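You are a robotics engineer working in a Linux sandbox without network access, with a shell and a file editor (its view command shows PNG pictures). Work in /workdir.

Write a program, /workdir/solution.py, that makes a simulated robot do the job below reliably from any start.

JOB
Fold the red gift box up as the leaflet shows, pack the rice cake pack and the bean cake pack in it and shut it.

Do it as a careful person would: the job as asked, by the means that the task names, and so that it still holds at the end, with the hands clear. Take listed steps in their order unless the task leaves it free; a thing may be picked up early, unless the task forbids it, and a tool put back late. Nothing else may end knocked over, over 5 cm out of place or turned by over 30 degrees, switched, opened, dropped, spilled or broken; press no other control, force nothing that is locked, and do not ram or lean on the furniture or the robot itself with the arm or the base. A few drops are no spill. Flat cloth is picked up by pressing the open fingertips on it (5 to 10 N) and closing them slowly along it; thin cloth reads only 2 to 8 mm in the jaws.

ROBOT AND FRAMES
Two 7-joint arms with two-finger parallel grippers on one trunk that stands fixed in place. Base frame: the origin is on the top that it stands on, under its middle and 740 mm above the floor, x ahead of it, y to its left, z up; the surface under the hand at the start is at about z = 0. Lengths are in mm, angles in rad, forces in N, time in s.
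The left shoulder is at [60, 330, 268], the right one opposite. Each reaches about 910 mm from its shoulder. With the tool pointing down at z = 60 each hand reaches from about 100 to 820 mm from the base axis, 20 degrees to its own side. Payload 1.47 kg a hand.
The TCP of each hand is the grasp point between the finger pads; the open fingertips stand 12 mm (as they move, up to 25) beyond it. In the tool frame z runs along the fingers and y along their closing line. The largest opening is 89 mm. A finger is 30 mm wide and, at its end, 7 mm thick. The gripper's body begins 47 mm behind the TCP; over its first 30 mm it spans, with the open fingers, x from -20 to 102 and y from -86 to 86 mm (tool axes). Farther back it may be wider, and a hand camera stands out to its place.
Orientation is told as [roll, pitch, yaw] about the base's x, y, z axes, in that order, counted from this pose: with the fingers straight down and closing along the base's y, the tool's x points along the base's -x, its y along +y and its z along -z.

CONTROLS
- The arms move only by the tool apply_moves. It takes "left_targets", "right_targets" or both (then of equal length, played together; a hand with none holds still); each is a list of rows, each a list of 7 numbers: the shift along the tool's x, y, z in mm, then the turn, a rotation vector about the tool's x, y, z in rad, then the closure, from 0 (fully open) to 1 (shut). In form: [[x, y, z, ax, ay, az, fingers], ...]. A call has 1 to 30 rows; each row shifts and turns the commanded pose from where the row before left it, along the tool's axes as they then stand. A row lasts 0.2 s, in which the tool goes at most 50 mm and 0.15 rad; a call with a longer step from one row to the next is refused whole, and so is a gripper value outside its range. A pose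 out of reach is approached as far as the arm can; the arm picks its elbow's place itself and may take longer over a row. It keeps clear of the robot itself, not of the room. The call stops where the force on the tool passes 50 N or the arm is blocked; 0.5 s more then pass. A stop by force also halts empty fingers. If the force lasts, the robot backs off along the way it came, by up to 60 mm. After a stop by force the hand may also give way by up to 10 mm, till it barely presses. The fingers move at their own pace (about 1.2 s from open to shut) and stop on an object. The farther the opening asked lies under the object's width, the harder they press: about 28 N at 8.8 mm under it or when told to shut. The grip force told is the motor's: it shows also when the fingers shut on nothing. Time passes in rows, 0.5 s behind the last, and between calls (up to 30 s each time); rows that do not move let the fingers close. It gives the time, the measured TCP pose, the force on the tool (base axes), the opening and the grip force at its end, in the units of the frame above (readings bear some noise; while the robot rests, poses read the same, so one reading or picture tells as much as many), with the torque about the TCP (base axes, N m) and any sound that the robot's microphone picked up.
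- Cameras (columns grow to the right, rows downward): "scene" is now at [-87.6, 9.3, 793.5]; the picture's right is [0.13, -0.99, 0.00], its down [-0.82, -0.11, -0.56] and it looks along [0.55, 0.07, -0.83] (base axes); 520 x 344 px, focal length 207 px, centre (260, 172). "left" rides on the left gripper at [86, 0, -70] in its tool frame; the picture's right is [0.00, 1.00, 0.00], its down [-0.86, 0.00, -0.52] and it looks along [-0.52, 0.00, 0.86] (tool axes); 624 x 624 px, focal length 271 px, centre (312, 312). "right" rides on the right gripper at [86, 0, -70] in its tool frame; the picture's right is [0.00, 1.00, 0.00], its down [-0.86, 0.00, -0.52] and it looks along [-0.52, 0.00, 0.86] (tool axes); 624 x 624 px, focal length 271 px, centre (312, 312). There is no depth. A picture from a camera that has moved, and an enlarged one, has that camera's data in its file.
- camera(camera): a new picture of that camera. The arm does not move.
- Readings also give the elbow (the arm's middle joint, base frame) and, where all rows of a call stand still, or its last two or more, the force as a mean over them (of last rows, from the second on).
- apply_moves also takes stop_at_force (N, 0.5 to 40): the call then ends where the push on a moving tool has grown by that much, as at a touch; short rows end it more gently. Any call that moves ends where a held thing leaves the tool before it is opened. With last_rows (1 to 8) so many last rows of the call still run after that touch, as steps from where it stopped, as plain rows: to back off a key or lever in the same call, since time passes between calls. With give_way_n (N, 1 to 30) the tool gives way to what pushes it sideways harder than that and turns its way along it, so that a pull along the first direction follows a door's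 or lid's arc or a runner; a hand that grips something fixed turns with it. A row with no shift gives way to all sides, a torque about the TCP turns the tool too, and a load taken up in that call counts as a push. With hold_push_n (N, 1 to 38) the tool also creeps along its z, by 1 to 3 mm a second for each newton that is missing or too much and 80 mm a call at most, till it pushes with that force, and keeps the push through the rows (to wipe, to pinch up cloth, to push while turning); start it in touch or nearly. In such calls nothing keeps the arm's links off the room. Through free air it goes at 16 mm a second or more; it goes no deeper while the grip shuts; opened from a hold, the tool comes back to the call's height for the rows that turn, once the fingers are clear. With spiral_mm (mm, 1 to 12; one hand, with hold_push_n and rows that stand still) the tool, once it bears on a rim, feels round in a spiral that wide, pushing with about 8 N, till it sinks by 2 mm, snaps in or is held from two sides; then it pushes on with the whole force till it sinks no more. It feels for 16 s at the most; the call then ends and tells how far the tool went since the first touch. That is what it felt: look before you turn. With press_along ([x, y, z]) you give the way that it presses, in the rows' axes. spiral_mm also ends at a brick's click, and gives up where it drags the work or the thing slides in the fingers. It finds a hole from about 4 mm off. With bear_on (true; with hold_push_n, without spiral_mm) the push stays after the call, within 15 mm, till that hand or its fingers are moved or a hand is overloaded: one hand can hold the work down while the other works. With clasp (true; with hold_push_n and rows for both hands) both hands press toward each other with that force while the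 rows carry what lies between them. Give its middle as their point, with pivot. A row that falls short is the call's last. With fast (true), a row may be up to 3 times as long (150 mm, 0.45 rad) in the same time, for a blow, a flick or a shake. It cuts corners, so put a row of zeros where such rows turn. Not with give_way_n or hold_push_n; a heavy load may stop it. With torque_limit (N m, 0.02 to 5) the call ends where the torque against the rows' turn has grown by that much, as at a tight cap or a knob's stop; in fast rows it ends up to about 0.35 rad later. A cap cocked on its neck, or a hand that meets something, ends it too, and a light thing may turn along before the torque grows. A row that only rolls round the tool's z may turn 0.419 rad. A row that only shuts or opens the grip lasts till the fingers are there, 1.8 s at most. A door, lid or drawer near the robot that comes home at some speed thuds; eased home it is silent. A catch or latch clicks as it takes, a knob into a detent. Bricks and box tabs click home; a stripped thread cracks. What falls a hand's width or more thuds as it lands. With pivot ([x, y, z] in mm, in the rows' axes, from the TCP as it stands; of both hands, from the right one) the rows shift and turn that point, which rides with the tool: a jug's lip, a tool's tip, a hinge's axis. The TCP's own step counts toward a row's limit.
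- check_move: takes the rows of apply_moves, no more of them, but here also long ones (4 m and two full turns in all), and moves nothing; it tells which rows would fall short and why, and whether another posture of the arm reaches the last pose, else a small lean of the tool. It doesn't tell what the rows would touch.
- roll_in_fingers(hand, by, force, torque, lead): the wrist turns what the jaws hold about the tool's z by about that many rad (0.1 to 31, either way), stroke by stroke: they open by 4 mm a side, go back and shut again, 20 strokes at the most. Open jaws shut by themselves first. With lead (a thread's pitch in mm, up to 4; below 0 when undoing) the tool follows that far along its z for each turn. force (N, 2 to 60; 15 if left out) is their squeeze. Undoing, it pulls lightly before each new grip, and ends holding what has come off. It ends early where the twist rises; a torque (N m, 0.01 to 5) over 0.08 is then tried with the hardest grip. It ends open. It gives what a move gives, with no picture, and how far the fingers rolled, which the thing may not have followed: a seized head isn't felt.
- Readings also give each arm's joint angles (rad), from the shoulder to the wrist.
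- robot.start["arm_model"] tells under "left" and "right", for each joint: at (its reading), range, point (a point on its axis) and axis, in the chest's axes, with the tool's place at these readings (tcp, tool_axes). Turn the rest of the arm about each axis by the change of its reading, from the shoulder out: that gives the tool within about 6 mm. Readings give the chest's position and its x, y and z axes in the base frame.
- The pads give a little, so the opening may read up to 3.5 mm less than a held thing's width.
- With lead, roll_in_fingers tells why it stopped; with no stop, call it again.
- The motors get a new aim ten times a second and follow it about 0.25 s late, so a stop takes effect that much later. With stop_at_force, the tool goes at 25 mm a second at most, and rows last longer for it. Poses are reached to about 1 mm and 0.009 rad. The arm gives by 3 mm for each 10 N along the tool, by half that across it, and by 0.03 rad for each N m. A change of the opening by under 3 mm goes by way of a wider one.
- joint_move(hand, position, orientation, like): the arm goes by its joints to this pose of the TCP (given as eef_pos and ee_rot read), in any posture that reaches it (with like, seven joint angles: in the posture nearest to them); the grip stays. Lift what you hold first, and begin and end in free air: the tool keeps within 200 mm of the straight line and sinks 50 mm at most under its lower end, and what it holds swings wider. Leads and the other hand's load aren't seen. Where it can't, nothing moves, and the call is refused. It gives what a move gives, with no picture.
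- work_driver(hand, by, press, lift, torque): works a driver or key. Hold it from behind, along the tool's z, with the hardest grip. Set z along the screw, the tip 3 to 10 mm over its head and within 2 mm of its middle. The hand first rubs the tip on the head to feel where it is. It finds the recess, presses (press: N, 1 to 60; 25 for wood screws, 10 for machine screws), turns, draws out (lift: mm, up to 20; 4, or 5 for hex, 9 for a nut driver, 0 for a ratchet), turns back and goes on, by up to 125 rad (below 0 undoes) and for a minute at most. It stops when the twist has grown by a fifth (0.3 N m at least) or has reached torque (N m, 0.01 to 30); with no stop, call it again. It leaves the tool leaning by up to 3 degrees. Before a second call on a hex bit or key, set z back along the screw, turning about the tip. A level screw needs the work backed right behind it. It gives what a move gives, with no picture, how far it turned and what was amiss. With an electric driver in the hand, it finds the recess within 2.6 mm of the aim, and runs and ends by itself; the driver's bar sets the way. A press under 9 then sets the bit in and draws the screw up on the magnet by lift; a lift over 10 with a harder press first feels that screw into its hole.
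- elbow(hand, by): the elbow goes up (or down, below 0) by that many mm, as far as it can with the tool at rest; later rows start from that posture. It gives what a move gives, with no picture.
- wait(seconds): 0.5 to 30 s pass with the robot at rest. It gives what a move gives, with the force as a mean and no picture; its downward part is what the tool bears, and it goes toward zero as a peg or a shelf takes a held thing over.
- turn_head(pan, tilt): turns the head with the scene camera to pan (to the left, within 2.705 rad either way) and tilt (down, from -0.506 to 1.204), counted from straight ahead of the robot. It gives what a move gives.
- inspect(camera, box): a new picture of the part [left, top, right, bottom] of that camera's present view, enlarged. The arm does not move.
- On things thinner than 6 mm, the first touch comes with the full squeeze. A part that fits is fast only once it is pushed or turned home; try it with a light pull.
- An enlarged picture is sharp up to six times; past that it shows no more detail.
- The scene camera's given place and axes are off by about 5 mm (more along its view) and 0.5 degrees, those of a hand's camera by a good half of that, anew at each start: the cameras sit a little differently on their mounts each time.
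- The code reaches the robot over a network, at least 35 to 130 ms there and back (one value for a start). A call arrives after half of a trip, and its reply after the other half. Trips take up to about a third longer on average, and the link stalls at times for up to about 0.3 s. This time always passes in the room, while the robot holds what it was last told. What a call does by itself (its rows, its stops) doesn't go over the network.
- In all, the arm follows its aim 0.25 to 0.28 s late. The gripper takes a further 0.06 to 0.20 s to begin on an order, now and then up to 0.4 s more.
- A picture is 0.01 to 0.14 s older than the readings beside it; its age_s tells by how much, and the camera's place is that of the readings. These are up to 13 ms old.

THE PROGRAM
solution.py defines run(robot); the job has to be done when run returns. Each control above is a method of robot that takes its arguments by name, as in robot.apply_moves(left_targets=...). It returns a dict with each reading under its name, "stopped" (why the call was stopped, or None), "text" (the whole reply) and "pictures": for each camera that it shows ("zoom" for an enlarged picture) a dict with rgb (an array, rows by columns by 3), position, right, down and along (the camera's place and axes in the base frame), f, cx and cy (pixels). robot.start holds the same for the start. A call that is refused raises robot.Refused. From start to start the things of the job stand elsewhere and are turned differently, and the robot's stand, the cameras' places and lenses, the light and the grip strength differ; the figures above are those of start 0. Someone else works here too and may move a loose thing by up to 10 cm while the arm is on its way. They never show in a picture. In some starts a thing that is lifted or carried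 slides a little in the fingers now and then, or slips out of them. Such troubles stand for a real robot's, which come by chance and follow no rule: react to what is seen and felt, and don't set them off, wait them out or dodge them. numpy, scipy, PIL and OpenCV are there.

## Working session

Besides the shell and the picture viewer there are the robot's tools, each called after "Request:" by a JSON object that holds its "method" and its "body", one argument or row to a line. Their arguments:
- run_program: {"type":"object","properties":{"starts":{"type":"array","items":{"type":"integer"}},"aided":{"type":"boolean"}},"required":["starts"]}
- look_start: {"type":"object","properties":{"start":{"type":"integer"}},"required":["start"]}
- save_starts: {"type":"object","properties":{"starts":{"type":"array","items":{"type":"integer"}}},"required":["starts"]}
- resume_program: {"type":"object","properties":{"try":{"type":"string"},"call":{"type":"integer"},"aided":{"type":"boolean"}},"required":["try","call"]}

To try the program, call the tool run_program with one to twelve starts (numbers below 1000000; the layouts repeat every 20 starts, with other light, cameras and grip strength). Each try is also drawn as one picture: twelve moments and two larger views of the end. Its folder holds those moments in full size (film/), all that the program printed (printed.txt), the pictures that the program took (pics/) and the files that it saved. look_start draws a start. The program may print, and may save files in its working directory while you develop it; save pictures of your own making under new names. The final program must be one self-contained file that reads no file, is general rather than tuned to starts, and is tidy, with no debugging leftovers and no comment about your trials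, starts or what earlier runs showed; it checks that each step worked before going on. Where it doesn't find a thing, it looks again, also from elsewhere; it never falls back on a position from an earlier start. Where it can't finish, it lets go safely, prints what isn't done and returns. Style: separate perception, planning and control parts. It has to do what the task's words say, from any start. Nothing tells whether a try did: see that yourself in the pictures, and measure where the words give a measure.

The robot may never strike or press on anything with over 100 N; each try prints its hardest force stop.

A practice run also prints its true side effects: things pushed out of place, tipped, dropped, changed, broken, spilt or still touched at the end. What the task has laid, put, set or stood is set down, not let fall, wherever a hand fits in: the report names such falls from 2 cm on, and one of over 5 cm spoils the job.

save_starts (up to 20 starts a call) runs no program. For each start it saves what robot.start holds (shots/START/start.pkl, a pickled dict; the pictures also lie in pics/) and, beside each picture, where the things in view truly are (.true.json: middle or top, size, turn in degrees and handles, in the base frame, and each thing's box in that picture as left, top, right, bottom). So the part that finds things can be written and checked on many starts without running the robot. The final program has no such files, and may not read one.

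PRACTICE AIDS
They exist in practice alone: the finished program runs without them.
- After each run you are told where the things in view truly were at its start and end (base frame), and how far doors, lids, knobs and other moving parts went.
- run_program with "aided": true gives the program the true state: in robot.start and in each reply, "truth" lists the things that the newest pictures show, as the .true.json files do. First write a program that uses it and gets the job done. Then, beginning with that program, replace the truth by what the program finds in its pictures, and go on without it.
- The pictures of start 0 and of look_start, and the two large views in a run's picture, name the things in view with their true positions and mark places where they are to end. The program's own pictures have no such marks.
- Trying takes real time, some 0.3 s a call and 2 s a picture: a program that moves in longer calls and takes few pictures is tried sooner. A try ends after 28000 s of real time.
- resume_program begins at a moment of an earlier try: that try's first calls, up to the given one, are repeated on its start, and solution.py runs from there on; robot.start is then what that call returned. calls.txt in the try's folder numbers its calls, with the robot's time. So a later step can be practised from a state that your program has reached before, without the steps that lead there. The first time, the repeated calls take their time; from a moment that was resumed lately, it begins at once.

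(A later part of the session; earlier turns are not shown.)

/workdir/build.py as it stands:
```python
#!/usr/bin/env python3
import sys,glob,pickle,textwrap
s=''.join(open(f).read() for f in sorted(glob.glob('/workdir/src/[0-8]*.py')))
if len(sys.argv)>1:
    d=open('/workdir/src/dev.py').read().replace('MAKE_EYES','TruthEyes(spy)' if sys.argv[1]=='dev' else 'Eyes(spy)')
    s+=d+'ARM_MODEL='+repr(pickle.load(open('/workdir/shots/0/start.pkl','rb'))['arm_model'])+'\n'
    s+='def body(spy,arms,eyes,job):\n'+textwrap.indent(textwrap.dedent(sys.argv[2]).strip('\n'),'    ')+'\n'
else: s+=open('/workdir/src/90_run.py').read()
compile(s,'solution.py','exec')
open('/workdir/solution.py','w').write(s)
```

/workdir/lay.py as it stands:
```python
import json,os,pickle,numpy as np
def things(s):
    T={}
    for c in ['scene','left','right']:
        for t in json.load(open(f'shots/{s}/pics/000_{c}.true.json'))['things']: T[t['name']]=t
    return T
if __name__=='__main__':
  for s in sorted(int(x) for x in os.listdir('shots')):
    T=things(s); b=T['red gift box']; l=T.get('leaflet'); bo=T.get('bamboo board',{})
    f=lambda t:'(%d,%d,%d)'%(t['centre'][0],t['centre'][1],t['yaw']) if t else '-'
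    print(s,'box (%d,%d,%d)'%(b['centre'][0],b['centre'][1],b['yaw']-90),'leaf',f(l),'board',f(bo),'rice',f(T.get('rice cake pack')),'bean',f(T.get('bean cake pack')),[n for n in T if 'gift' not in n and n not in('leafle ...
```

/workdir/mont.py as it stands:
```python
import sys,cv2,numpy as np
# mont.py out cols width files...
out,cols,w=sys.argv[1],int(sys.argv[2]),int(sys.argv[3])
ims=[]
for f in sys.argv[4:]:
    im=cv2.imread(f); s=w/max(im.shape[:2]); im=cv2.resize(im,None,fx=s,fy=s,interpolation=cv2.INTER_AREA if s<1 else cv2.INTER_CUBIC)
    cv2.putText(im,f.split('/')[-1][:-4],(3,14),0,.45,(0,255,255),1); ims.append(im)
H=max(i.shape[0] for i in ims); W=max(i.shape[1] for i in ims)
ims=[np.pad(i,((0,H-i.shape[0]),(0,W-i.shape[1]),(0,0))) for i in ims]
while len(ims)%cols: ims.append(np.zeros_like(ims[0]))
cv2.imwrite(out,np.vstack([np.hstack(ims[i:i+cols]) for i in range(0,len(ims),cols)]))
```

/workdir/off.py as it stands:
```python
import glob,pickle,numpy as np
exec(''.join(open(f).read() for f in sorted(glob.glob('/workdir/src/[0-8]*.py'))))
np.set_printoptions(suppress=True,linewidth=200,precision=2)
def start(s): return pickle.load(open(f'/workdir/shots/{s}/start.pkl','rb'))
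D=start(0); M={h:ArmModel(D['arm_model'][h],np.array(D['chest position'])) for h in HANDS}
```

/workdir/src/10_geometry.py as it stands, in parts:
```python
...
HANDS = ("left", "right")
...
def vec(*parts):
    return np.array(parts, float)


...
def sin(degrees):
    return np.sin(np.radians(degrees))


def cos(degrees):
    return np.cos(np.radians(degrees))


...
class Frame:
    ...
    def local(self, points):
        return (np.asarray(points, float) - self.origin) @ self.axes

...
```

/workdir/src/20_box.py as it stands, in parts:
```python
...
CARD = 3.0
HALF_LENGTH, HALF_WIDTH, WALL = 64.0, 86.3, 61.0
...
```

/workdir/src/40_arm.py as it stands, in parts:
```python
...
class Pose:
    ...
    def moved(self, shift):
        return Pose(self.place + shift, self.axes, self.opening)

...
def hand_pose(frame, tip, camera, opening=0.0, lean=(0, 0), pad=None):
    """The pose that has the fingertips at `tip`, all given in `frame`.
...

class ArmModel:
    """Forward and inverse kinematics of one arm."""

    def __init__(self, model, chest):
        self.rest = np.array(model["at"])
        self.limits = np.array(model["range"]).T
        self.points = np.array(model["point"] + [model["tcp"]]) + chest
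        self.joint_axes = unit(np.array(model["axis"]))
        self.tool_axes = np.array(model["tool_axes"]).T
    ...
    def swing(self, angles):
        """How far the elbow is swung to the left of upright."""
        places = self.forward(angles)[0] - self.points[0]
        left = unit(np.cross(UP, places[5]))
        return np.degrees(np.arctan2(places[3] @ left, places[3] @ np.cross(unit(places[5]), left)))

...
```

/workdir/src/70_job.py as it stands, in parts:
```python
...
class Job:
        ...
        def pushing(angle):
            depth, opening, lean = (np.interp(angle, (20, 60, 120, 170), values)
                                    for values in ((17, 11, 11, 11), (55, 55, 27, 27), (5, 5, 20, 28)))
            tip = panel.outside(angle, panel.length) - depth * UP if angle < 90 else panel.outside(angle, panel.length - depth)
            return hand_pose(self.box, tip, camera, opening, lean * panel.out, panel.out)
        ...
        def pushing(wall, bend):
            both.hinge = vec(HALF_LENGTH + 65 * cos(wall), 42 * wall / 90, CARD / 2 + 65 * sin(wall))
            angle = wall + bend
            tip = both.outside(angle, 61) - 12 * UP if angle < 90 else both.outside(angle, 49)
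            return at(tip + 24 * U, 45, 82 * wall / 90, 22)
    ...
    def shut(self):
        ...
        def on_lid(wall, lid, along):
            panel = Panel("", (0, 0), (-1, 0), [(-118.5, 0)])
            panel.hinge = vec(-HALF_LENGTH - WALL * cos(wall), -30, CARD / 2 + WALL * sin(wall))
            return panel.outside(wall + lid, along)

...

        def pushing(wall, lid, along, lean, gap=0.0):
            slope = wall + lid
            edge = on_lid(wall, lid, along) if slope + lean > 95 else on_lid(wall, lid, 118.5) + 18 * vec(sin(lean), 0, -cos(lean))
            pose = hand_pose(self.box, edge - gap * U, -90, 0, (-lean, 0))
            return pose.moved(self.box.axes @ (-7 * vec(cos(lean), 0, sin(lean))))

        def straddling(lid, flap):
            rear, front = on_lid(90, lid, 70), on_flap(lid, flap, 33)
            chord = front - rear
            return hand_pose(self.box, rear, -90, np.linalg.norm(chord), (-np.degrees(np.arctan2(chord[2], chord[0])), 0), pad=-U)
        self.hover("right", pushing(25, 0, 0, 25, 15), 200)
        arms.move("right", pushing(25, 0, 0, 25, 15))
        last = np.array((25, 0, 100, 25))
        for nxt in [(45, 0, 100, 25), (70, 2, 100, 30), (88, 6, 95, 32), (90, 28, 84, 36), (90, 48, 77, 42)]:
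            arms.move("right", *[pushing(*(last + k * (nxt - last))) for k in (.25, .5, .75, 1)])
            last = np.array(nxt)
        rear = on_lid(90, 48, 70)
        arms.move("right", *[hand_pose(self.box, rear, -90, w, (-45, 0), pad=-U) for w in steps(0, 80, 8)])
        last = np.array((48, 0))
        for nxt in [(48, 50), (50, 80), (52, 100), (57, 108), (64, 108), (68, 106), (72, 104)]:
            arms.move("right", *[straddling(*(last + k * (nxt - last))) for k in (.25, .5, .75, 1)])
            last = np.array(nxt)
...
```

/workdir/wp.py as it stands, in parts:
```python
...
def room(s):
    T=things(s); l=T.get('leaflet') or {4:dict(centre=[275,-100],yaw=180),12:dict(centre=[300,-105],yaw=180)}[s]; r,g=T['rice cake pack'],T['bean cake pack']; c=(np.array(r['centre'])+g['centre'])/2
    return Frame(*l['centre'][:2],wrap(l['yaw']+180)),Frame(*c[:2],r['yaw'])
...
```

```bash
cd /workdir && python3 - <<'E'
s=open('src/40_arm.py').read()
s=s.replace('''class ArmModel:''','''def touch_pose(frame, point, normal, camera, lean=(0, 0)):
    """The pose in which the shut fingers just touch a face at `point`."""
    pose, normal = hand_pose(frame, point, camera, 0, lean), frame.axes @ normal
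    return pose.moved(np.abs(normal @ pose.axes[:, :2]) @ (13.5, 5.5) * normal)


class ArmModel:''')
open('src/40_arm.py','w').write(s)
s=open('src/70_job.py').read()
i=s.index('        def pushing(wall, lid, along, lean'); j=s.index('        def straddling')
s=s[:i]+'''        def pushing(wall, lid, along, lean, camera):
            slope = wall + lid
            if slope + lean > 95:
                return touch_pose(self.box, on_lid(wall, lid, along), -vec(sin(slope), 0, cos(slope)), camera, (-lean, 0))
            return touch_pose(self.box, on_lid(wall, lid, 118.5) + 18 * vec(sin(lean), 0, -cos(lean)),
                              -vec(cos(lean), 0, sin(lean)), camera, (-lean, 0))

'''+s[j:]
s=s.replace("rear, -90,","rear, 90,").replace("), -30, CARD / 2 + WALL","), -40, CARD / 2 + WALL")
s=s.replace("pushing(25, 0, 0, 25, 15)","pushing(25, 0, 0, 15, 180).moved(self.box.axes @ (-15 * U))").replace("np.array((25, 0, 100, 25))","np.array((25, 0, 100, 15, 180))")
s=s.replace("[(45, 0, 100, 25), (70, 2, 100, 30), (88, 6, 95, 32), (90, 28, 84, 36), (90, 48, 77, 42)]","[(45, 0, 100, 15, 180), (70, 2, 100, 15, 180), (88, 6, 95, 20, 180), (90, 30, 84, 30, 150), (90, 48, 71, 40, 90)]")
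open('src/70_job.py','w').write(s)
E
./build.py dev "
arms.aim['left'].opening=56; arms.aim['right'].opening=0
job.leaflet,job.board=Frame(313,-99,5),Frame(705,173,180); spy.T['leaflet']=dict(centre=[313,-99],yaw=5)
spy.camera(camera='scene')
job.shut(); snap(spy)
arms.wait(3); job.rise('right',170); arms.wait(2); job.rise('left'); arms.wait(5); snap(spy)
"
```

```text
(no output)
```

Request:
{"method": "resume_program", "body": {
  "try": "037_start9",
  "call": 264,
  "aided": true
}}

```text
start 9: the program ran to its end; ended at 497 s after 33 calls; force stops 0; side effects: none; picture: runs/039_start9/film.png
truly, at the start (base frame, mm): red gift box middle [316.0, 162.0, 2.0], turned 96.0 degrees; rice cake pack middle [705.0, 223.0, 17.0], turned 180.0 degrees; red gift box inside top [314.0, 162.0, 3.0], turned 96.0 degrees; bean cake pack middle [705.0, 123.0, 17.0], turned 180.0 degrees; leaflet middle [313.0, -99.0, 133.0], turned -175.0 degrees; red gift box left front ear middle [418.0, 55.0, 2.0], turned to -0.0 degrees (shut 90.0, open 0.0); red gift box left side middle [329.0, 45.0, 2.0], turned to -0.0 degrees (shut 90.0, open 0.0); red gift box right front ear middle [393.0, 288.0, 2.0], turned to -0.0 degrees (shut 90.0, open 0.0); red gift box wall top middle [444.0, 176.0, 2.0], turned to -0.0 degrees (shut 90.0, open 0.0); red gift box front wall middle [410.0, 172.0, 2.0], turned to -0.0 degrees (shut 90.0, open 0.0); red gift box inner wall middle [477.0, 180.0, 2.0], turned to -0.0 degrees (shut 90.0, open 0.0); red gift box left back ear middle [239.0, 36.0, 2.0], turned to 0.0 degrees (shut 90.0, open 0.0); red gift box right side middle [303.0, 278.0, 2.0], turned to -0.0 degrees (shut 90.0, open 0.0); red gift box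 back wall middle [222.0, 152.0, 2.0], turned to -0.0 degrees (shut 90.0, open 0.0); red gift box right back ear middle [214.0, 268.0, 2.0], turned to 0.0 degrees (shut 90.0, open 0.0); bamboo board middle [705.0, 173.0, 6.0], turned 180.0 degrees
truly, at the end (base frame, mm): red gift box middle [404.0, 209.0, 2.0], turned 96.0 degrees; rice cake pack middle [396.0, 207.0, 12.0], turned 96.0 degrees; red gift box inside top [402.0, 209.0, 3.0], turned 96.0 degrees; bean cake pack middle [396.0, 206.0, 30.0], turned 96.0 degrees; red gift box wall top middle [464.0, 215.0, 63.0], turned to 79.8 degrees (shut 90.0, open 0.0); red gift box right lid wing middle [391.0, 286.0, 40.0], turned to 99.0 degrees (shut 90.0, open 0.0); red gift box right side middle [395.0, 295.0, 32.0], turned to 89.5 degrees (shut 90.0, open 0.0); red gift box lid middle [397.0, 208.0, 62.0], turned to 92.9 degrees (shut 90.0, open 0.0); red gift box lid flap middle [456.0, 214.0, 35.0], turned to 86.9 degrees (shut 90.0, open 0.0); red gift box inner wall middle [461.0, 215.0, 34.0], turned to 99.4 degrees (shut 90.0, open 0.0); red gift box front wall middle [468.0, 216.0, 32.0], turned to 89.6 degrees (shut 90.0, open 0.0); red gift box left front ear middle [471.0, 158.0, 32.0], turned to 89.6 degrees (shut 90.0, open 0.0); red gift box left lid wing middle [408.0, 130.0, 40.0], turned to 98.6 degrees (shut 90.0, open 0.0); red gift box left side middle [413.0, 122.0, 32.0], turned to 89.4 degrees (shut 90.0, open 0.0); red gift box right back ear middle [337.0, 259.0, 32.0], turned to 89.5 degrees (shut 90.0, open 0.0); red gift box left back ear middle [349.0, 145.0, 32.0], turned to 89.5 degrees (shut 90.0, open 0.0)
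truly, parts that move: red gift box left front ear turns from 90 (shut) to 0 (open) degrees: -0 at the start, -0 to 89.8 on the way, 89.6 at the end; red gift box left side turns from 90 (shut) to 0 (open) degrees: -0 at the start, -0 to 89.4 on the way, 89.4 at the end; red gift box right front ear turns from 90 (shut) to 0 (open) degrees: -0 at the start, -0 to -0 on the way, -0 at the end; red gift box wall top turns from 90 (shut) to 0 (open) degrees: -0 at the start, -0 to 79.8 on the way, 79.8 at the end; red gift box front wall turns from 90 (shut) to 0 (open) degrees: -0 at the start, -0 to 90.2 on the way, 89.6 at the end; red gift box inner wall turns from 90 (shut) to 0 (open) degrees: -0 at the start, -0 to 99.4 on the way, 99.4 at the end; red gift box left back ear turns from 90 (shut) to 0 (open) degrees: 0 at the start, 0 to 90 on the way, 89.5 at the end; red gift box right side turns from 90 (shut) to 0 (open) degrees: -0 at the start, -0 to 89.6 on the way, 89.5 at the end
33 {'wt': 80, 'iw': 99, 'fw': 90, 'beL': 90, 'beR': 90, 'sL': 90, 'sR': 89, 'feR': 90, 'bw': 88, 'lid': 93, 'wL': 99, 'wR': 99, 'fl': 87, 'box': '404,209,2,y6,t0', 'rice': '396,207,12,y96,t0', 'bean': '396,206,30,y96,t0'}
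```

```bash
cd /workdir && ./lg | sed -E 's/ (rice|bean)=[^ ]*//g'
```

```text
/workdir/runs/039_start9
1 camera scene wt=80 iw=99 fw=90 beL=88 beR=86 sL=90 sR=89 feR=90 bw=38 wL=100 wR=100 box=402,210,2,y5,t0
2 446 hover L 460,295,151 w56 F0,0,-1 o0 e46 
3 448 hover L 460,295,151 w0 F1,0,0 o0 e46 
4 449 hold_down L 460,295,102 w0 F0,0,-1 o0 e44 
5 450 hold_down L 460,295,92 w0 F-3,0,9 o0 e44
6 451 press L 460,295,92 w0 F-2,1,12 o0 e45
7 455 hover R 149,148,224 w0 F0,0,1 o10 e0 c213 fl=48
8 456 shut R 149,149,78 w0 F0,0,-1 o10 e-3 c158 
9 457 shut R 200,152,131 w0 F0,0,0 o10 e-2 c183 bw=45
10 459 shut R 269,158,174 w0 F0,-1,-1 o9 e-1 c204 beR=88 bw=69 lid=3
11 460 shut R 324,163,181 w0 F0,0,0 o10 e-1 c200 beL=90 beR=90 bw=88 lid=5
12 462 shut R 363,167,161 w0 F-1,0,0 o10 e0 c187 bw=90 lid=27 box=404,209,2,y6,t0
13 464 shut R 378,168,130 w0 F-1,1,1 o10 e5 c165 lid=46 box=405,209,2,y6,t0
14 466 shut R 410,171,149 w81 F-1,0,0 o9 e6 c170 lid=39 box=413,204,2,y12,t0
15 468 shut R 422,172,140 w76 F1,-1,3 o9 e1 c177 bw=89 lid=44 fl=69 box=414,204,2,y12,t0
16 469 shut R 424,171,134 w65 F2,-1,2 o10 e0 c176 beR=89 bw=82 lid=57 fl=85 box=413,204,2,y12,t0
17 471 shut R 424,172,129 w56 F2,1,2 o9 e-2 c171 bw=83 lid=60 fl=99 box=409,207,2,y9,t0
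18 472 shut R 428,172,122 w52 F2,2,2 o9 e-3 c163 bw=84 lid=63 fl=109
19 473 shut R 434,173,111 w52 F2,0,2 o10 e-5 c148 bw=85 lid=68 wR=99 fl=110 box=408,207,2,y8,t0
20 475 shut R 438,173,104 w54 F2,0,2 o9 e-6 c134 bw=86 lid=72 wL=99 fl=101 box=405,209,2,y6,t0
21 477 shut R 441,173,97 w55 F3,1,3 o9 e-7 c116 lid=75 fl=98 box=404,209,2,y6,t0
22 479 shut R 444,174,105 w82 F-1,2,1 o9 e1 c161 bw=87 lid=79 fl=96
23 480 shut R 446,174,102 w82 F-2,-2,5 o8 e1 c159 lid=82 fl=95
24 481 shut R 448,175,94 w82 F-4,-2,8 o7 e0 c156 lid=84 fl=94
25 482 shut R 451,174,83 w80 F0,-1,2 o8 e-1 c150 beR=90 bw=88 lid=92 fl=88
26 camera scene 
27 inspect scene 
28 486 body R 450,174,82 w80 F1,0,1 o9 e-1 c150 lid=93 fl=87
29 487 rise R 450,174,184 w80 F0,0,1 o9 e-1 c174 
30 490 body R 450,174,184 w80 F0,0,0 o9 e-1 c174 
31 491 rise L 459,295,151 w0 F0,0,0 o0 e46 
32 496 body L 460,295,152 w0 F-1,0,0 o0 e46 
33 inspect scene 
```

```bash
cd /workdir
ls runs/039_start9/pics; python3 mont.py v/m.png 2 640 $(ls runs/039_start9/pics/*.png | tail -1) runs/039_start9/film/11*
```

```text
319_scene.json
319_scene.png
345_scene.json
345_scene.png
346_zoom.json
346_zoom.png
352_zoom.json
352_zoom.png
```

View /workdir/v/m.png

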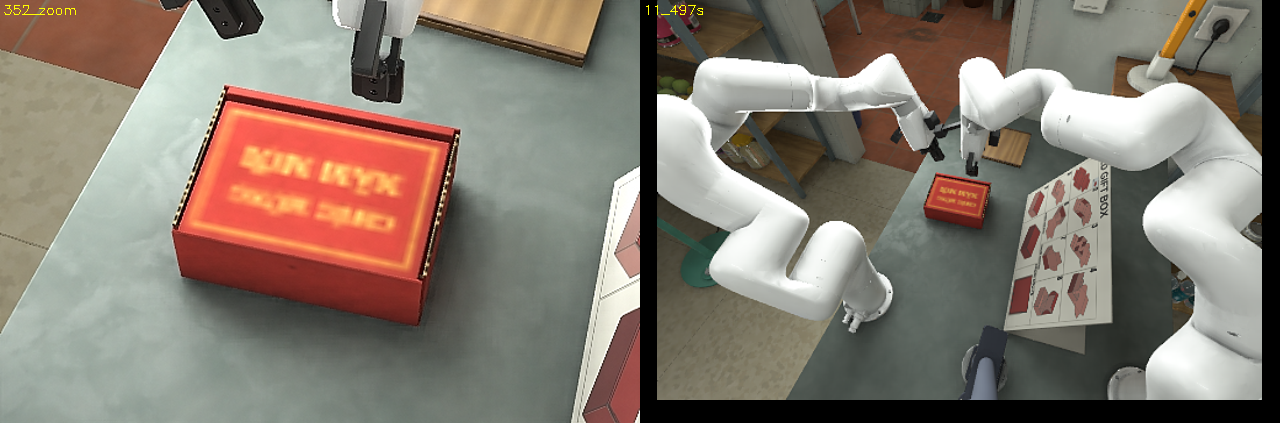

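```bash
cd /workdir && ./build.py dev "
arms.aim['left'].opening=30; arms.aim['right'].opening=0
job.stand_by('right')
job.hold_down('left',52,0,0,lean=(-6,0),force=15,height=66,swing=15)
for f in (22,27,32,37,42):
    arms.press('left',-UP,f); print(f,[spy.T['red gift box '+n]['now'] for n in('front wall','wall top','inner wall')])
arms.wait(2); job.rise('left'); arms.wait(2); print([spy.T['red gift box '+n]['now'] for n in('front wall','wall top','inner wall')])
"
```

```text
(no output)
```

Request:
{"method": "resume_program", "body": {
  "try": "027_start9",
  "call": 137,
  "aided": true
}}

```text
start 9: the program ran to its end; ended at 262 s after 25 calls; force stops 0; side effects: none; picture: runs/040_start9/film.png
truly, at the start (base frame, mm): red gift box middle [316.0, 162.0, 2.0], turned 96.0 degrees; rice cake pack middle [705.0, 223.0, 17.0], turned 180.0 degrees; red gift box inside top [314.0, 162.0, 3.0], turned 96.0 degrees; bean cake pack middle [705.0, 123.0, 17.0], turned 180.0 degrees; leaflet middle [313.0, -99.0, 133.0], turned -175.0 degrees; red gift box left front ear middle [418.0, 55.0, 2.0], turned to -0.0 degrees (shut 90.0, open 0.0); red gift box left side middle [329.0, 45.0, 2.0], turned to -0.0 degrees (shut 90.0, open 0.0); red gift box right front ear middle [393.0, 288.0, 2.0], turned to -0.0 degrees (shut 90.0, open 0.0); red gift box wall top middle [444.0, 176.0, 2.0], turned to -0.0 degrees (shut 90.0, open 0.0); red gift box front wall middle [410.0, 172.0, 2.0], turned to -0.0 degrees (shut 90.0, open 0.0); red gift box inner wall middle [477.0, 180.0, 2.0], turned to -0.0 degrees (shut 90.0, open 0.0); red gift box left back ear middle [239.0, 36.0, 2.0], turned to 0.0 degrees (shut 90.0, open 0.0);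 red gift box right side middle [303.0, 278.0, 2.0], turned to -0.0 degrees (shut 90.0, open 0.0); red gift box back wall middle [222.0, 152.0, 2.0], turned to -0.0 degrees (shut 90.0, open 0.0); red gift box right back ear middle [214.0, 268.0, 2.0], turned to 0.0 degrees (shut 90.0, open 0.0); bamboo board middle [705.0, 173.0, 6.0], turned 180.0 degrees
truly, at the end (base frame, mm): red gift box middle [380.0, 208.0, 2.0], turned 97.0 degrees; rice cake pack middle [705.0, 223.0, 17.0], turned 180.0 degrees; red gift box inside top [379.0, 208.0, 3.0], turned 97.0 degrees; bean cake pack middle [705.0, 123.0, 17.0], turned 180.0 degrees; red gift box wall top middle [441.0, 216.0, 62.0], turned to 94.9 degrees (shut 90.0, open 0.0); red gift box inner wall middle [438.0, 216.0, 32.0], turned to 85.4 degrees (shut 90.0, open 0.0); red gift box front wall middle [444.0, 216.0, 32.0], turned to 89.6 degrees (shut 90.0, open 0.0); red gift box right front ear middle [433.0, 273.0, 32.0], turned to 89.6 degrees (shut 90.0, open 0.0); red gift box right side middle [369.0, 294.0, 32.0], turned to 89.8 degrees (shut 90.0, open 0.0); red gift box left side middle [391.0, 122.0, 32.0], turned to 89.8 degrees (shut 90.0, open 0.0); red gift box right back ear middle [312.0, 257.0, 32.0], turned to 88.4 degrees (shut 90.0, open 0.0); red gift box left back ear middle [326.0, 144.0, 32.0], turned to 87.2 degrees (shut 90.0, open 0.0); red gift box back wall middle [286.0, 196.0, 2.0], turned to -0.0 degrees (shut 90.0, open 0.0); leaflet middle [313.0, -99.0, 133.0], turned -175.0 degrees; red gift box lid middle [197.0, 185.0, 2.0], turned to 0.0 degrees (shut 90.0, open 0.0); red gift box right lid wing middle [181.0, 288.0, 2.0], turned to 0.0 degrees (shut 90.0, open 0.0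)
truly, parts that move: red gift box left front ear turns from 90 (shut) to 0 (open) degrees: -0 at the start, -4.2 to 155.7 on the way, 89.6 at the end; red gift box left side turns from 90 (shut) to 0 (open) degrees: -0 at the start, -0 to 136.8 on the way, 89.8 at the end; red gift box right front ear turns from 90 (shut) to 0 (open) degrees: -0 at the start, -6.4 to 161.7 on the way, 89.6 at the end; red gift box wall top turns from 90 (shut) to 0 (open) degrees: -0 at the start, -0 to 95.1 on the way, 94.9 at the end; red gift box front wall turns from 90 (shut) to 0 (open) degrees: -0 at the start, -0 to 90.4 on the way, 89.6 at the end; red gift box inner wall turns from 90 (shut) to 0 (open) degrees: -0 at the start, -0 to 119.8 on the way, 85.4 at the end; red gift box left back ear turns from 90 (shut) to 0 (open) degrees: 0 at the start, -4.2 to 155.6 on the way, 87.2 at the end; red gift box right side turns from 90 (shut) to 0 (open) degrees: -0 at the start, -0 to 138 on the way, 89.8 at the end
22 [89.6, 81.0, 98.2]
27 [89.6, 83.3, 96.0]
32 [89.6, 89.5, 90.9]
37 [89.6, 91.8, 88.6]
42 [89.6, 95.1, 85.3]
[89.6, 94.9, 85.4]
25 {'wt': 95, 'feL': 90, 'feR': 90, 'sR': 90, 'iw': 85, 'fw': 90, 'sL': 90, 'beR': 87, 'beL': 88, 'bw': 0, 'wR': 0, 'wL': 0, 'lid': 0, 'box': '380,208,2,y7,t0', 'rice': '705,223,17,y180,t0', 'bean': '705,123,17,y180,t0'}
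```

```bash
cd /workdir && ./lg | sed -E 's/ (rice|bean)=[^ ]*//g' | tail -22
```

```text
4 240 hover L 430,214,154 w0 F0,-2,0 o0 e13 
5 241 hold_down L 431,214,102 w0 F1,0,-1 o0 e6 
6 242 hold_down L 430,214,89 w0 F0,1,3 o0 e4 
7 243 press L 431,214,88 w0 F-2,2,7 o0 e4 bw=-1 box=381,208,2,y7,t1
8 244 press L 432,214,88 w0 F-2,2,14 o0 e4 box=381,207,3,y7,t1
9 245 press L 434,214,88 w0 F-3,3,18 o0 e4 box=382,207,5,y7,t3
10 246 press L 434,214,88 w0 F-2,4,19 o0 e4 
11 247 press L 435,214,88 w0 F-2,2,24 o0 e4 wt=81 iw=98 box=382,207,6,y7,t4
12 248 press L 434,213,88 w0 F-2,3,24 o0 e4 box=382,207,5,y7,t3
13 248 press L 435,213,88 w0 F-2,1,24 o0 e4 wt=82 iw=97
14 249 press L 435,213,88 w0 F-2,1,28 o0 e4 wt=83 iw=96 box=383,207,5,y7,t3
15 250 press L 436,214,87 w0 F-2,1,28 o0 e4 wt=86 iw=93 box=383,207,6,y7,t4
16 251 press L 436,214,87 w0 F-1,2,31 o0 e4 wt=90 iw=91 box=383,206,6,y7,t4
17 252 press L 438,214,87 w0 F-1,3,35 o0 e4 wt=91 iw=90 box=383,206,8,y7,t6
18 252 press L 439,214,86 w0 F0,2,36 o0 e3 wt=92 iw=89 box=384,206,9,y7,t7
19 253 press L 440,214,86 w0 F1,1,38 o0 e3 wt=93 sR=90 iw=87 sL=90 box=384,206,10,y7,t8
20 254 press L 441,214,86 w0 F1,2,39 o-1 e3 wt=94 iw=86 box=384,206,11,y7,t9
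21 255 press L 442,214,86 w0 F3,2,40 o0 e3 wt=95 iw=85 box=384,206,13,y7,t10
22 255 press L 445,214,85 w0 F3,3,42 o-1 e3 box=385,206,15,y7,t13
23 258 body L 445,214,85 w0 F5,2,40 o0 e2 box=384,206,16,y7,t14
24 259 rise L 428,218,154 w0 F0,0,0 o0 e14 bw=0 box=380,208,2,y7,t0
25 262 body L 428,218,154 w0 F0,0,0 o0 e14 
```

```bash
cd /workdir; python3 - <<'E'
import cv2,numpy as np
ims=[cv2.resize(cv2.imread(f'/workdir/shots/{s}/pics/000_scene.png')[40:320,60:460],None,fx=1,fy=1) for s in [0,1,2,3,4,5,6,8,12,14,16,19]]
cv2.imwrite('/workdir/v/m.png',np.vstack([np.hstack(ims[i:i+4]) for i in (0,4,8)]))
E
for s in 0 1 14; do cat shots/$s/pics/000_scene.json | tr -d ' \n'; echo; cat shots/$s/pics/000_left.json | tr -d ' \n'; echo; done; cat runs/039_start9/pics/352_zoom.json | tr -d ' \n'
```

```text
{"position":[-87.6,9.3,793.5],"right":[0.1274,-0.9919,0.0],"down":[-0.8221,-0.1056,-0.5595],"along":[0.5549,0.0713,-0.8288],"f":207.3,"cx":260.0,"cy":172.0,"age_s":0.039}
{"position":[281.5,280.3,412.4],"right":[-0.0008,1.0,-0.0017],"down":[0.8554,0.0016,0.5179],"along":[0.5179,-0.001,-0.8554],"f":271.2,"cx":312.0,"cy":312.0,"age_s":0.024}
{"position":[-87.1,11.5,794.4],"right":[0.1555,-0.9878,0.0],"down":[-0.8118,-0.1278,-0.5698],"along":[0.5629,0.0886,-0.8218],"f":195.0,"cx":260.0,"cy":172.0,"age_s":0.036}
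{"position":[308.6,505.4,343.2],"right":[-0.0004,1.0,0.0],"down":[0.8557,0.0003,0.5175],"along":[0.5175,0.0002,-0.8557],"f":271.2,"cx":312.0,"cy":312.0,"age_s":0.032}
{"position":[-90.6,-31.2,797.1],"right":[-0.4104,-0.9119,0.0],"down":[-0.7301,0.3286,-0.5991],"along":[0.5463,-0.2459,-0.8007],"f":194.3,"cx":260.0,"cy":172.0,"age_s":0.04}
{"position":[299.9,61.1,379.5],"right":[0.0015,1.0,-0.0024],"down":[0.8559,0.0,0.5172],"along":[0.5172,-0.0028,-0.8559],"f":271.2,"cx":312.0,"cy":312.0,"age_s":0.042}
{"position":[-90.3,25.8,794.9],"right":[0.3474,-0.9377,0.0],"down":[-0.7664,-0.284,-0.5762],"along":[0.5403,0.2002,-0.8173],"f":1048.9,"cx":264.0,"cy":164.0,"age_s":0.101}
```

View /workdir/v/m.png

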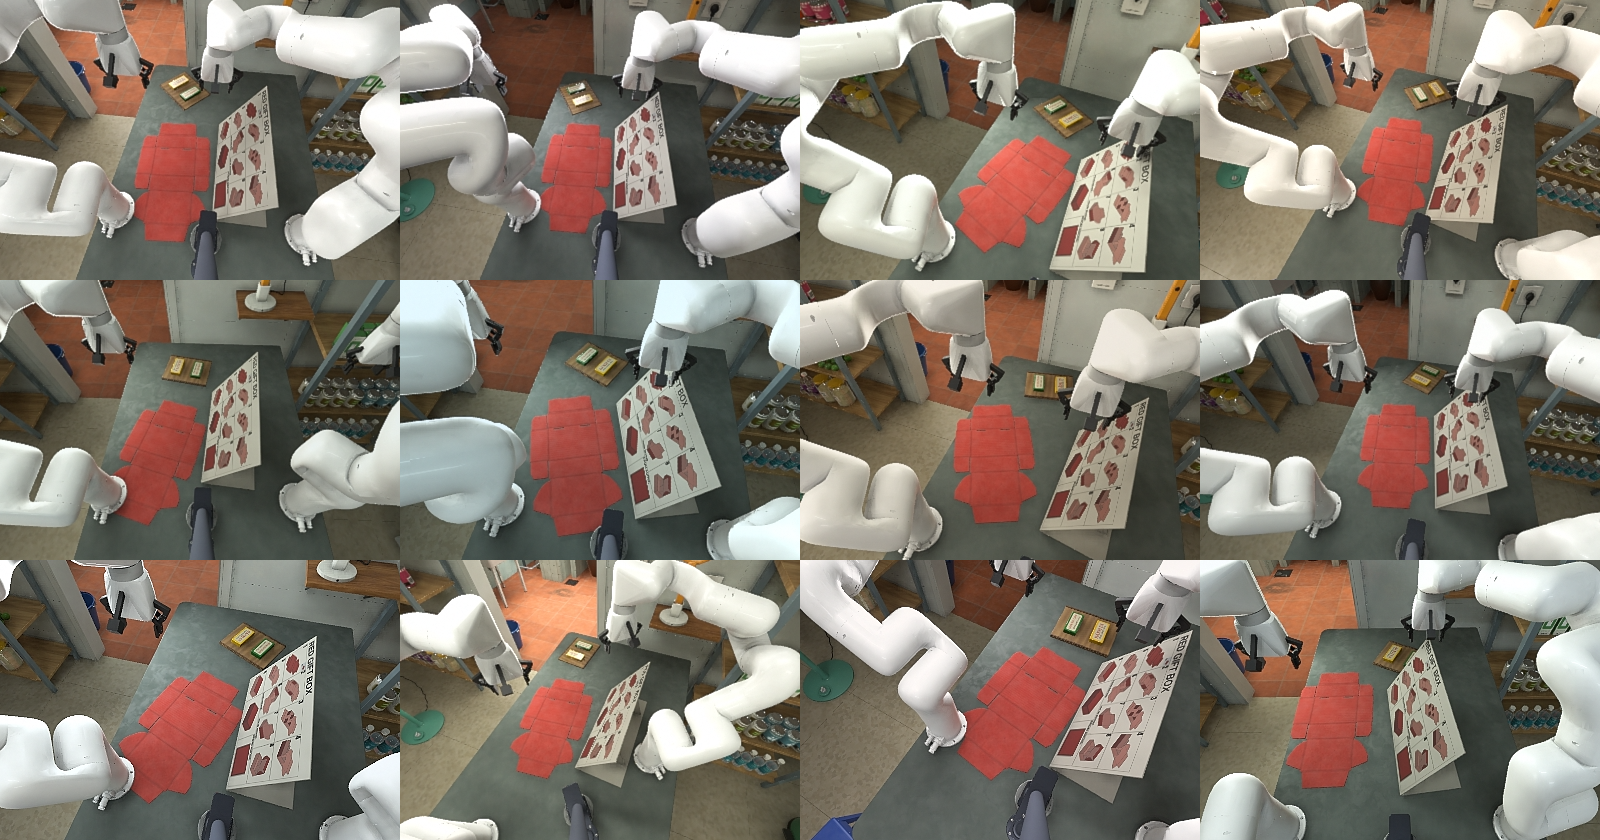

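```bash
cd /workdir && cat > t.py <<'E'
from wp import *
for s in [x for x in range(20) if x!=13]:
    d=start(s); L,B=room(s)
    print(s,*['%s %s sw%d'%(np.round(d[h+'_eef_pos']).astype(int),np.round(d[h+'_ee_rot'],1)+0,M[h].swing(np.array(d[h+'_joint angles']))) for h in HANDS],np.round(d['head pan, tilt'],2),L.local(d['right_eef_pos']).astype(int)[:2],int(d['pictures']['scene']['f']))
E
python3 t.py; python3 - <<'E'
import cv2,json,numpy as np
ims=[]
for s in [0,1,4,9,11,16,18,19]:
    for c in ['right','left']:
        T={t['name']:t for t in json.load(open(f'/workdir/shots/{s}/pics/000_{c}.true.json'))['things']}
        if 'bamboo board' in T and 'box' in T['bamboo board']:
            l,t,r,b=T['bamboo board']['box']; x,y=(l+r)//2,(t+b)//2; im=np.pad(cv2.imread(f'/workdir/shots/{s}/pics/000_{c}.png'),((100,100),(100,100),(0,0)))
            ims.append(cv2.resize(im[y+30:y+170,x:x+200],None,fx=2,fy=2,interpolation=cv2.INTER_CUBIC)); break
cv2.imwrite('/workdir/v/m.png',np.vstack([np.hstack(ims[i:i+4]) for i in (0,4)]))
E
```

```text
0 [368 281 342] [0. 0. 0.] sw60 [462  19 260] [0. 0. 0.] sw-2 [0.13 0.98] [189 124] 207
1 [394 505 273] [0. 0. 0.] sw-14 [462 -31 269] [0. 0. 0.] sw-1 [0.16 0.96] [183  39] 195
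2 [380 265 310] [0. 0. 0.] sw39 [455 -84 249] [0. 0. 0.] sw0 [0.45 0.86] [111  21] 248
3 [426 359 255] [0. 0. 0.] sw40 [390 -42 311] [0. 0. 0.] sw0 [0.34 0.98] [101  74] 199
4 [439 305 286] [0. 0. 0.] sw61 [ 422 -503  286] [0. 0. 0.] sw5 [0.04 1.  ] [ 146 -402] 209
5 [367 408 337] [0. 0. 0.] sw-28 [387 -59 291] [0. 0. 0.] sw0 [0.17 0.97] [87 25] 251
6 [375 271 329] [0. 0. 0.] sw38 [390 -38 301] [0. 0. 0.] sw0 [0.36 0.84] [ 5 91] 249
7 [364 286 342] [0. 0. 0.] sw28 [315 -59 240] [0. 0. 0.] sw1 [0.24 0.95] [ 5 27] 208
8 [373 274 322] [0. 0. 0.] sw36 [453 -96 280] [0. 0. 0.] sw0 [0.22 0.88] [90 19] 210
9 [432 474 254] [0. 0. 0.] sw-20 [461 -42 241] [0. 0. 0.] sw-1 [0.35 0.96] [152  44] 262
10 [436 380 311] [0. 0. 0.] sw-14 [462 -18 266] [0. 0. 0.] sw-1 [0.31 0.91] [102  65] 248
11 [415 384 336] [0. 0. 0.] sw-28 [463 -15 332] [0. 0. 0.] sw-2 [0.31 0.96] [167 123] 194
12 [358 294 342] [0. 0. 0.] sw33 [ 403 -537  310] [0. 0. 0.] sw6 [0.27 0.98] [ 102 -432] 256
14 [387  61 310] [0. 0. 0.] sw0 [ 402 -341  321] [0. 0. 0.] sw-58 [-0.42  0.93] [184  73] 194
15 [459 288 324] [0. 0. 0.] sw27 [380 -94 328] [0. 0. 0.] sw-3 [0.17 0.9 ] [36 -6] 268
16 [460 318 254] [0. 0. 0.] sw66 [460 -46 255] [0. 0. 0.] sw0 [0.53 1.08] [143  60] 264
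17 [426 479 297] [0. 0. 0.] sw-2 [390 -36 307] [0. 0. 0.] sw0 [0.17 0.96] [100  84] 258
18 [358 293 315] [0. 0. 0.] sw40 [527 -14 280] [0. 0. 0.] sw-9 [0.25 0.95] [221  75] 264
19 [416 330 310] [0. 0. 0.] sw62 [588 -95 257] [0. 0. 0.] sw-4 [-0.01  0.9 ] [216 -48] 249
```

View /workdir/v/m.png

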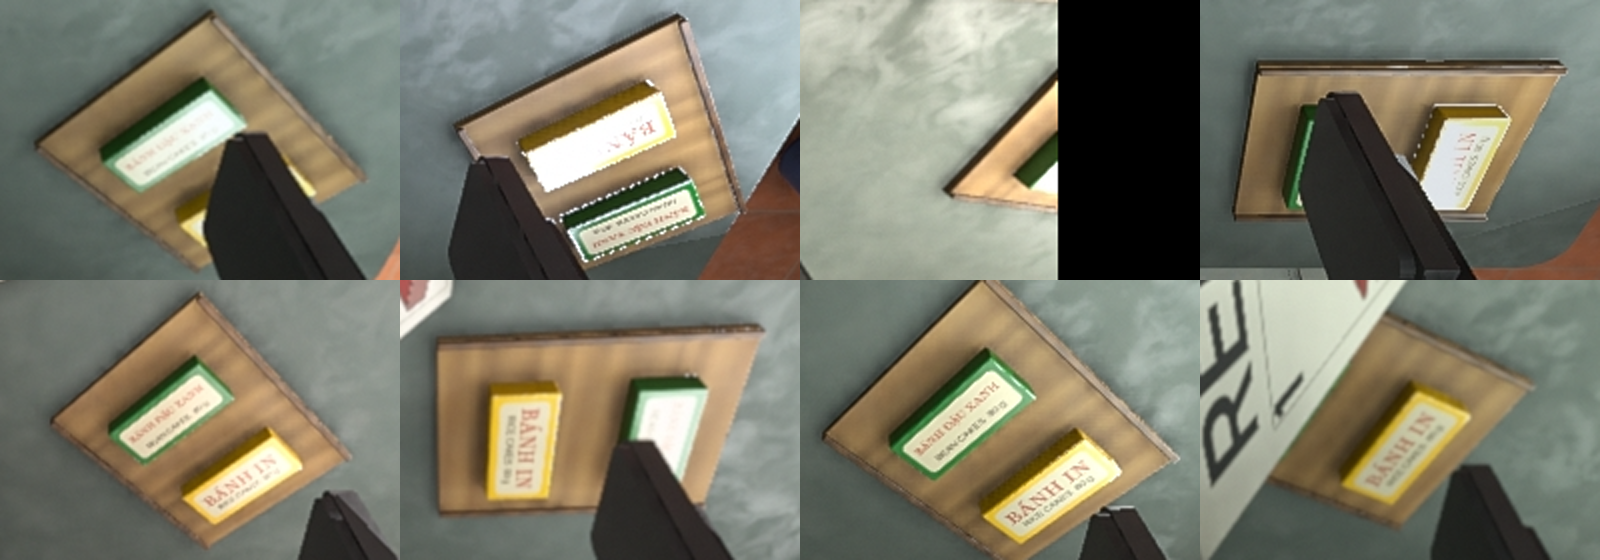

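```bash
cd /workdir && ls && wc -l src/* && cat build.py && cat lg
```

```text
build.py
exp
lay.py
lg
mont.py
off.py
pics
runs
shots
solution.py
src
start0
summ.py
t.py
v
wp.py
   81 src/10_geometry.py
   54 src/20_box.py
  108 src/40_arm.py
   58 src/45_room.py
   44 src/47_grasp.py
  105 src/60_control.py
  321 src/70_job.py
   75 src/dev.py
  846 total
#!/usr/bin/env python3
import sys,glob,pickle,textwrap
s=''.join(open(f).read() for f in sorted(glob.glob('/workdir/src/[0-8]*.py')))
if len(sys.argv)>1:
    d=open('/workdir/src/dev.py').read().replace('MAKE_EYES','TruthEyes(spy)' if sys.argv[1]=='dev' else 'Eyes(spy)')
    s+=d+'ARM_MODEL='+repr(pickle.load(open('/workdir/shots/0/start.pkl','rb'))['arm_model'])+'\n'
    s+='def body(spy,arms,eyes,job):\n'+textwrap.indent(textwrap.dedent(sys.argv[2]).strip('\n'),'    ')+'\n'
else: s+=open('/workdir/src/90_run.py').read()
compile(s,'solution.py','exec')
open('/workdir/solution.py','w').write(s)
#!/bin/bash
# lg [grep-pattern]: log of the newest run
d=$(ls -d /workdir/runs/* | tail -1); echo $d; grep -E "${1:-.}" $d/log.txt
```

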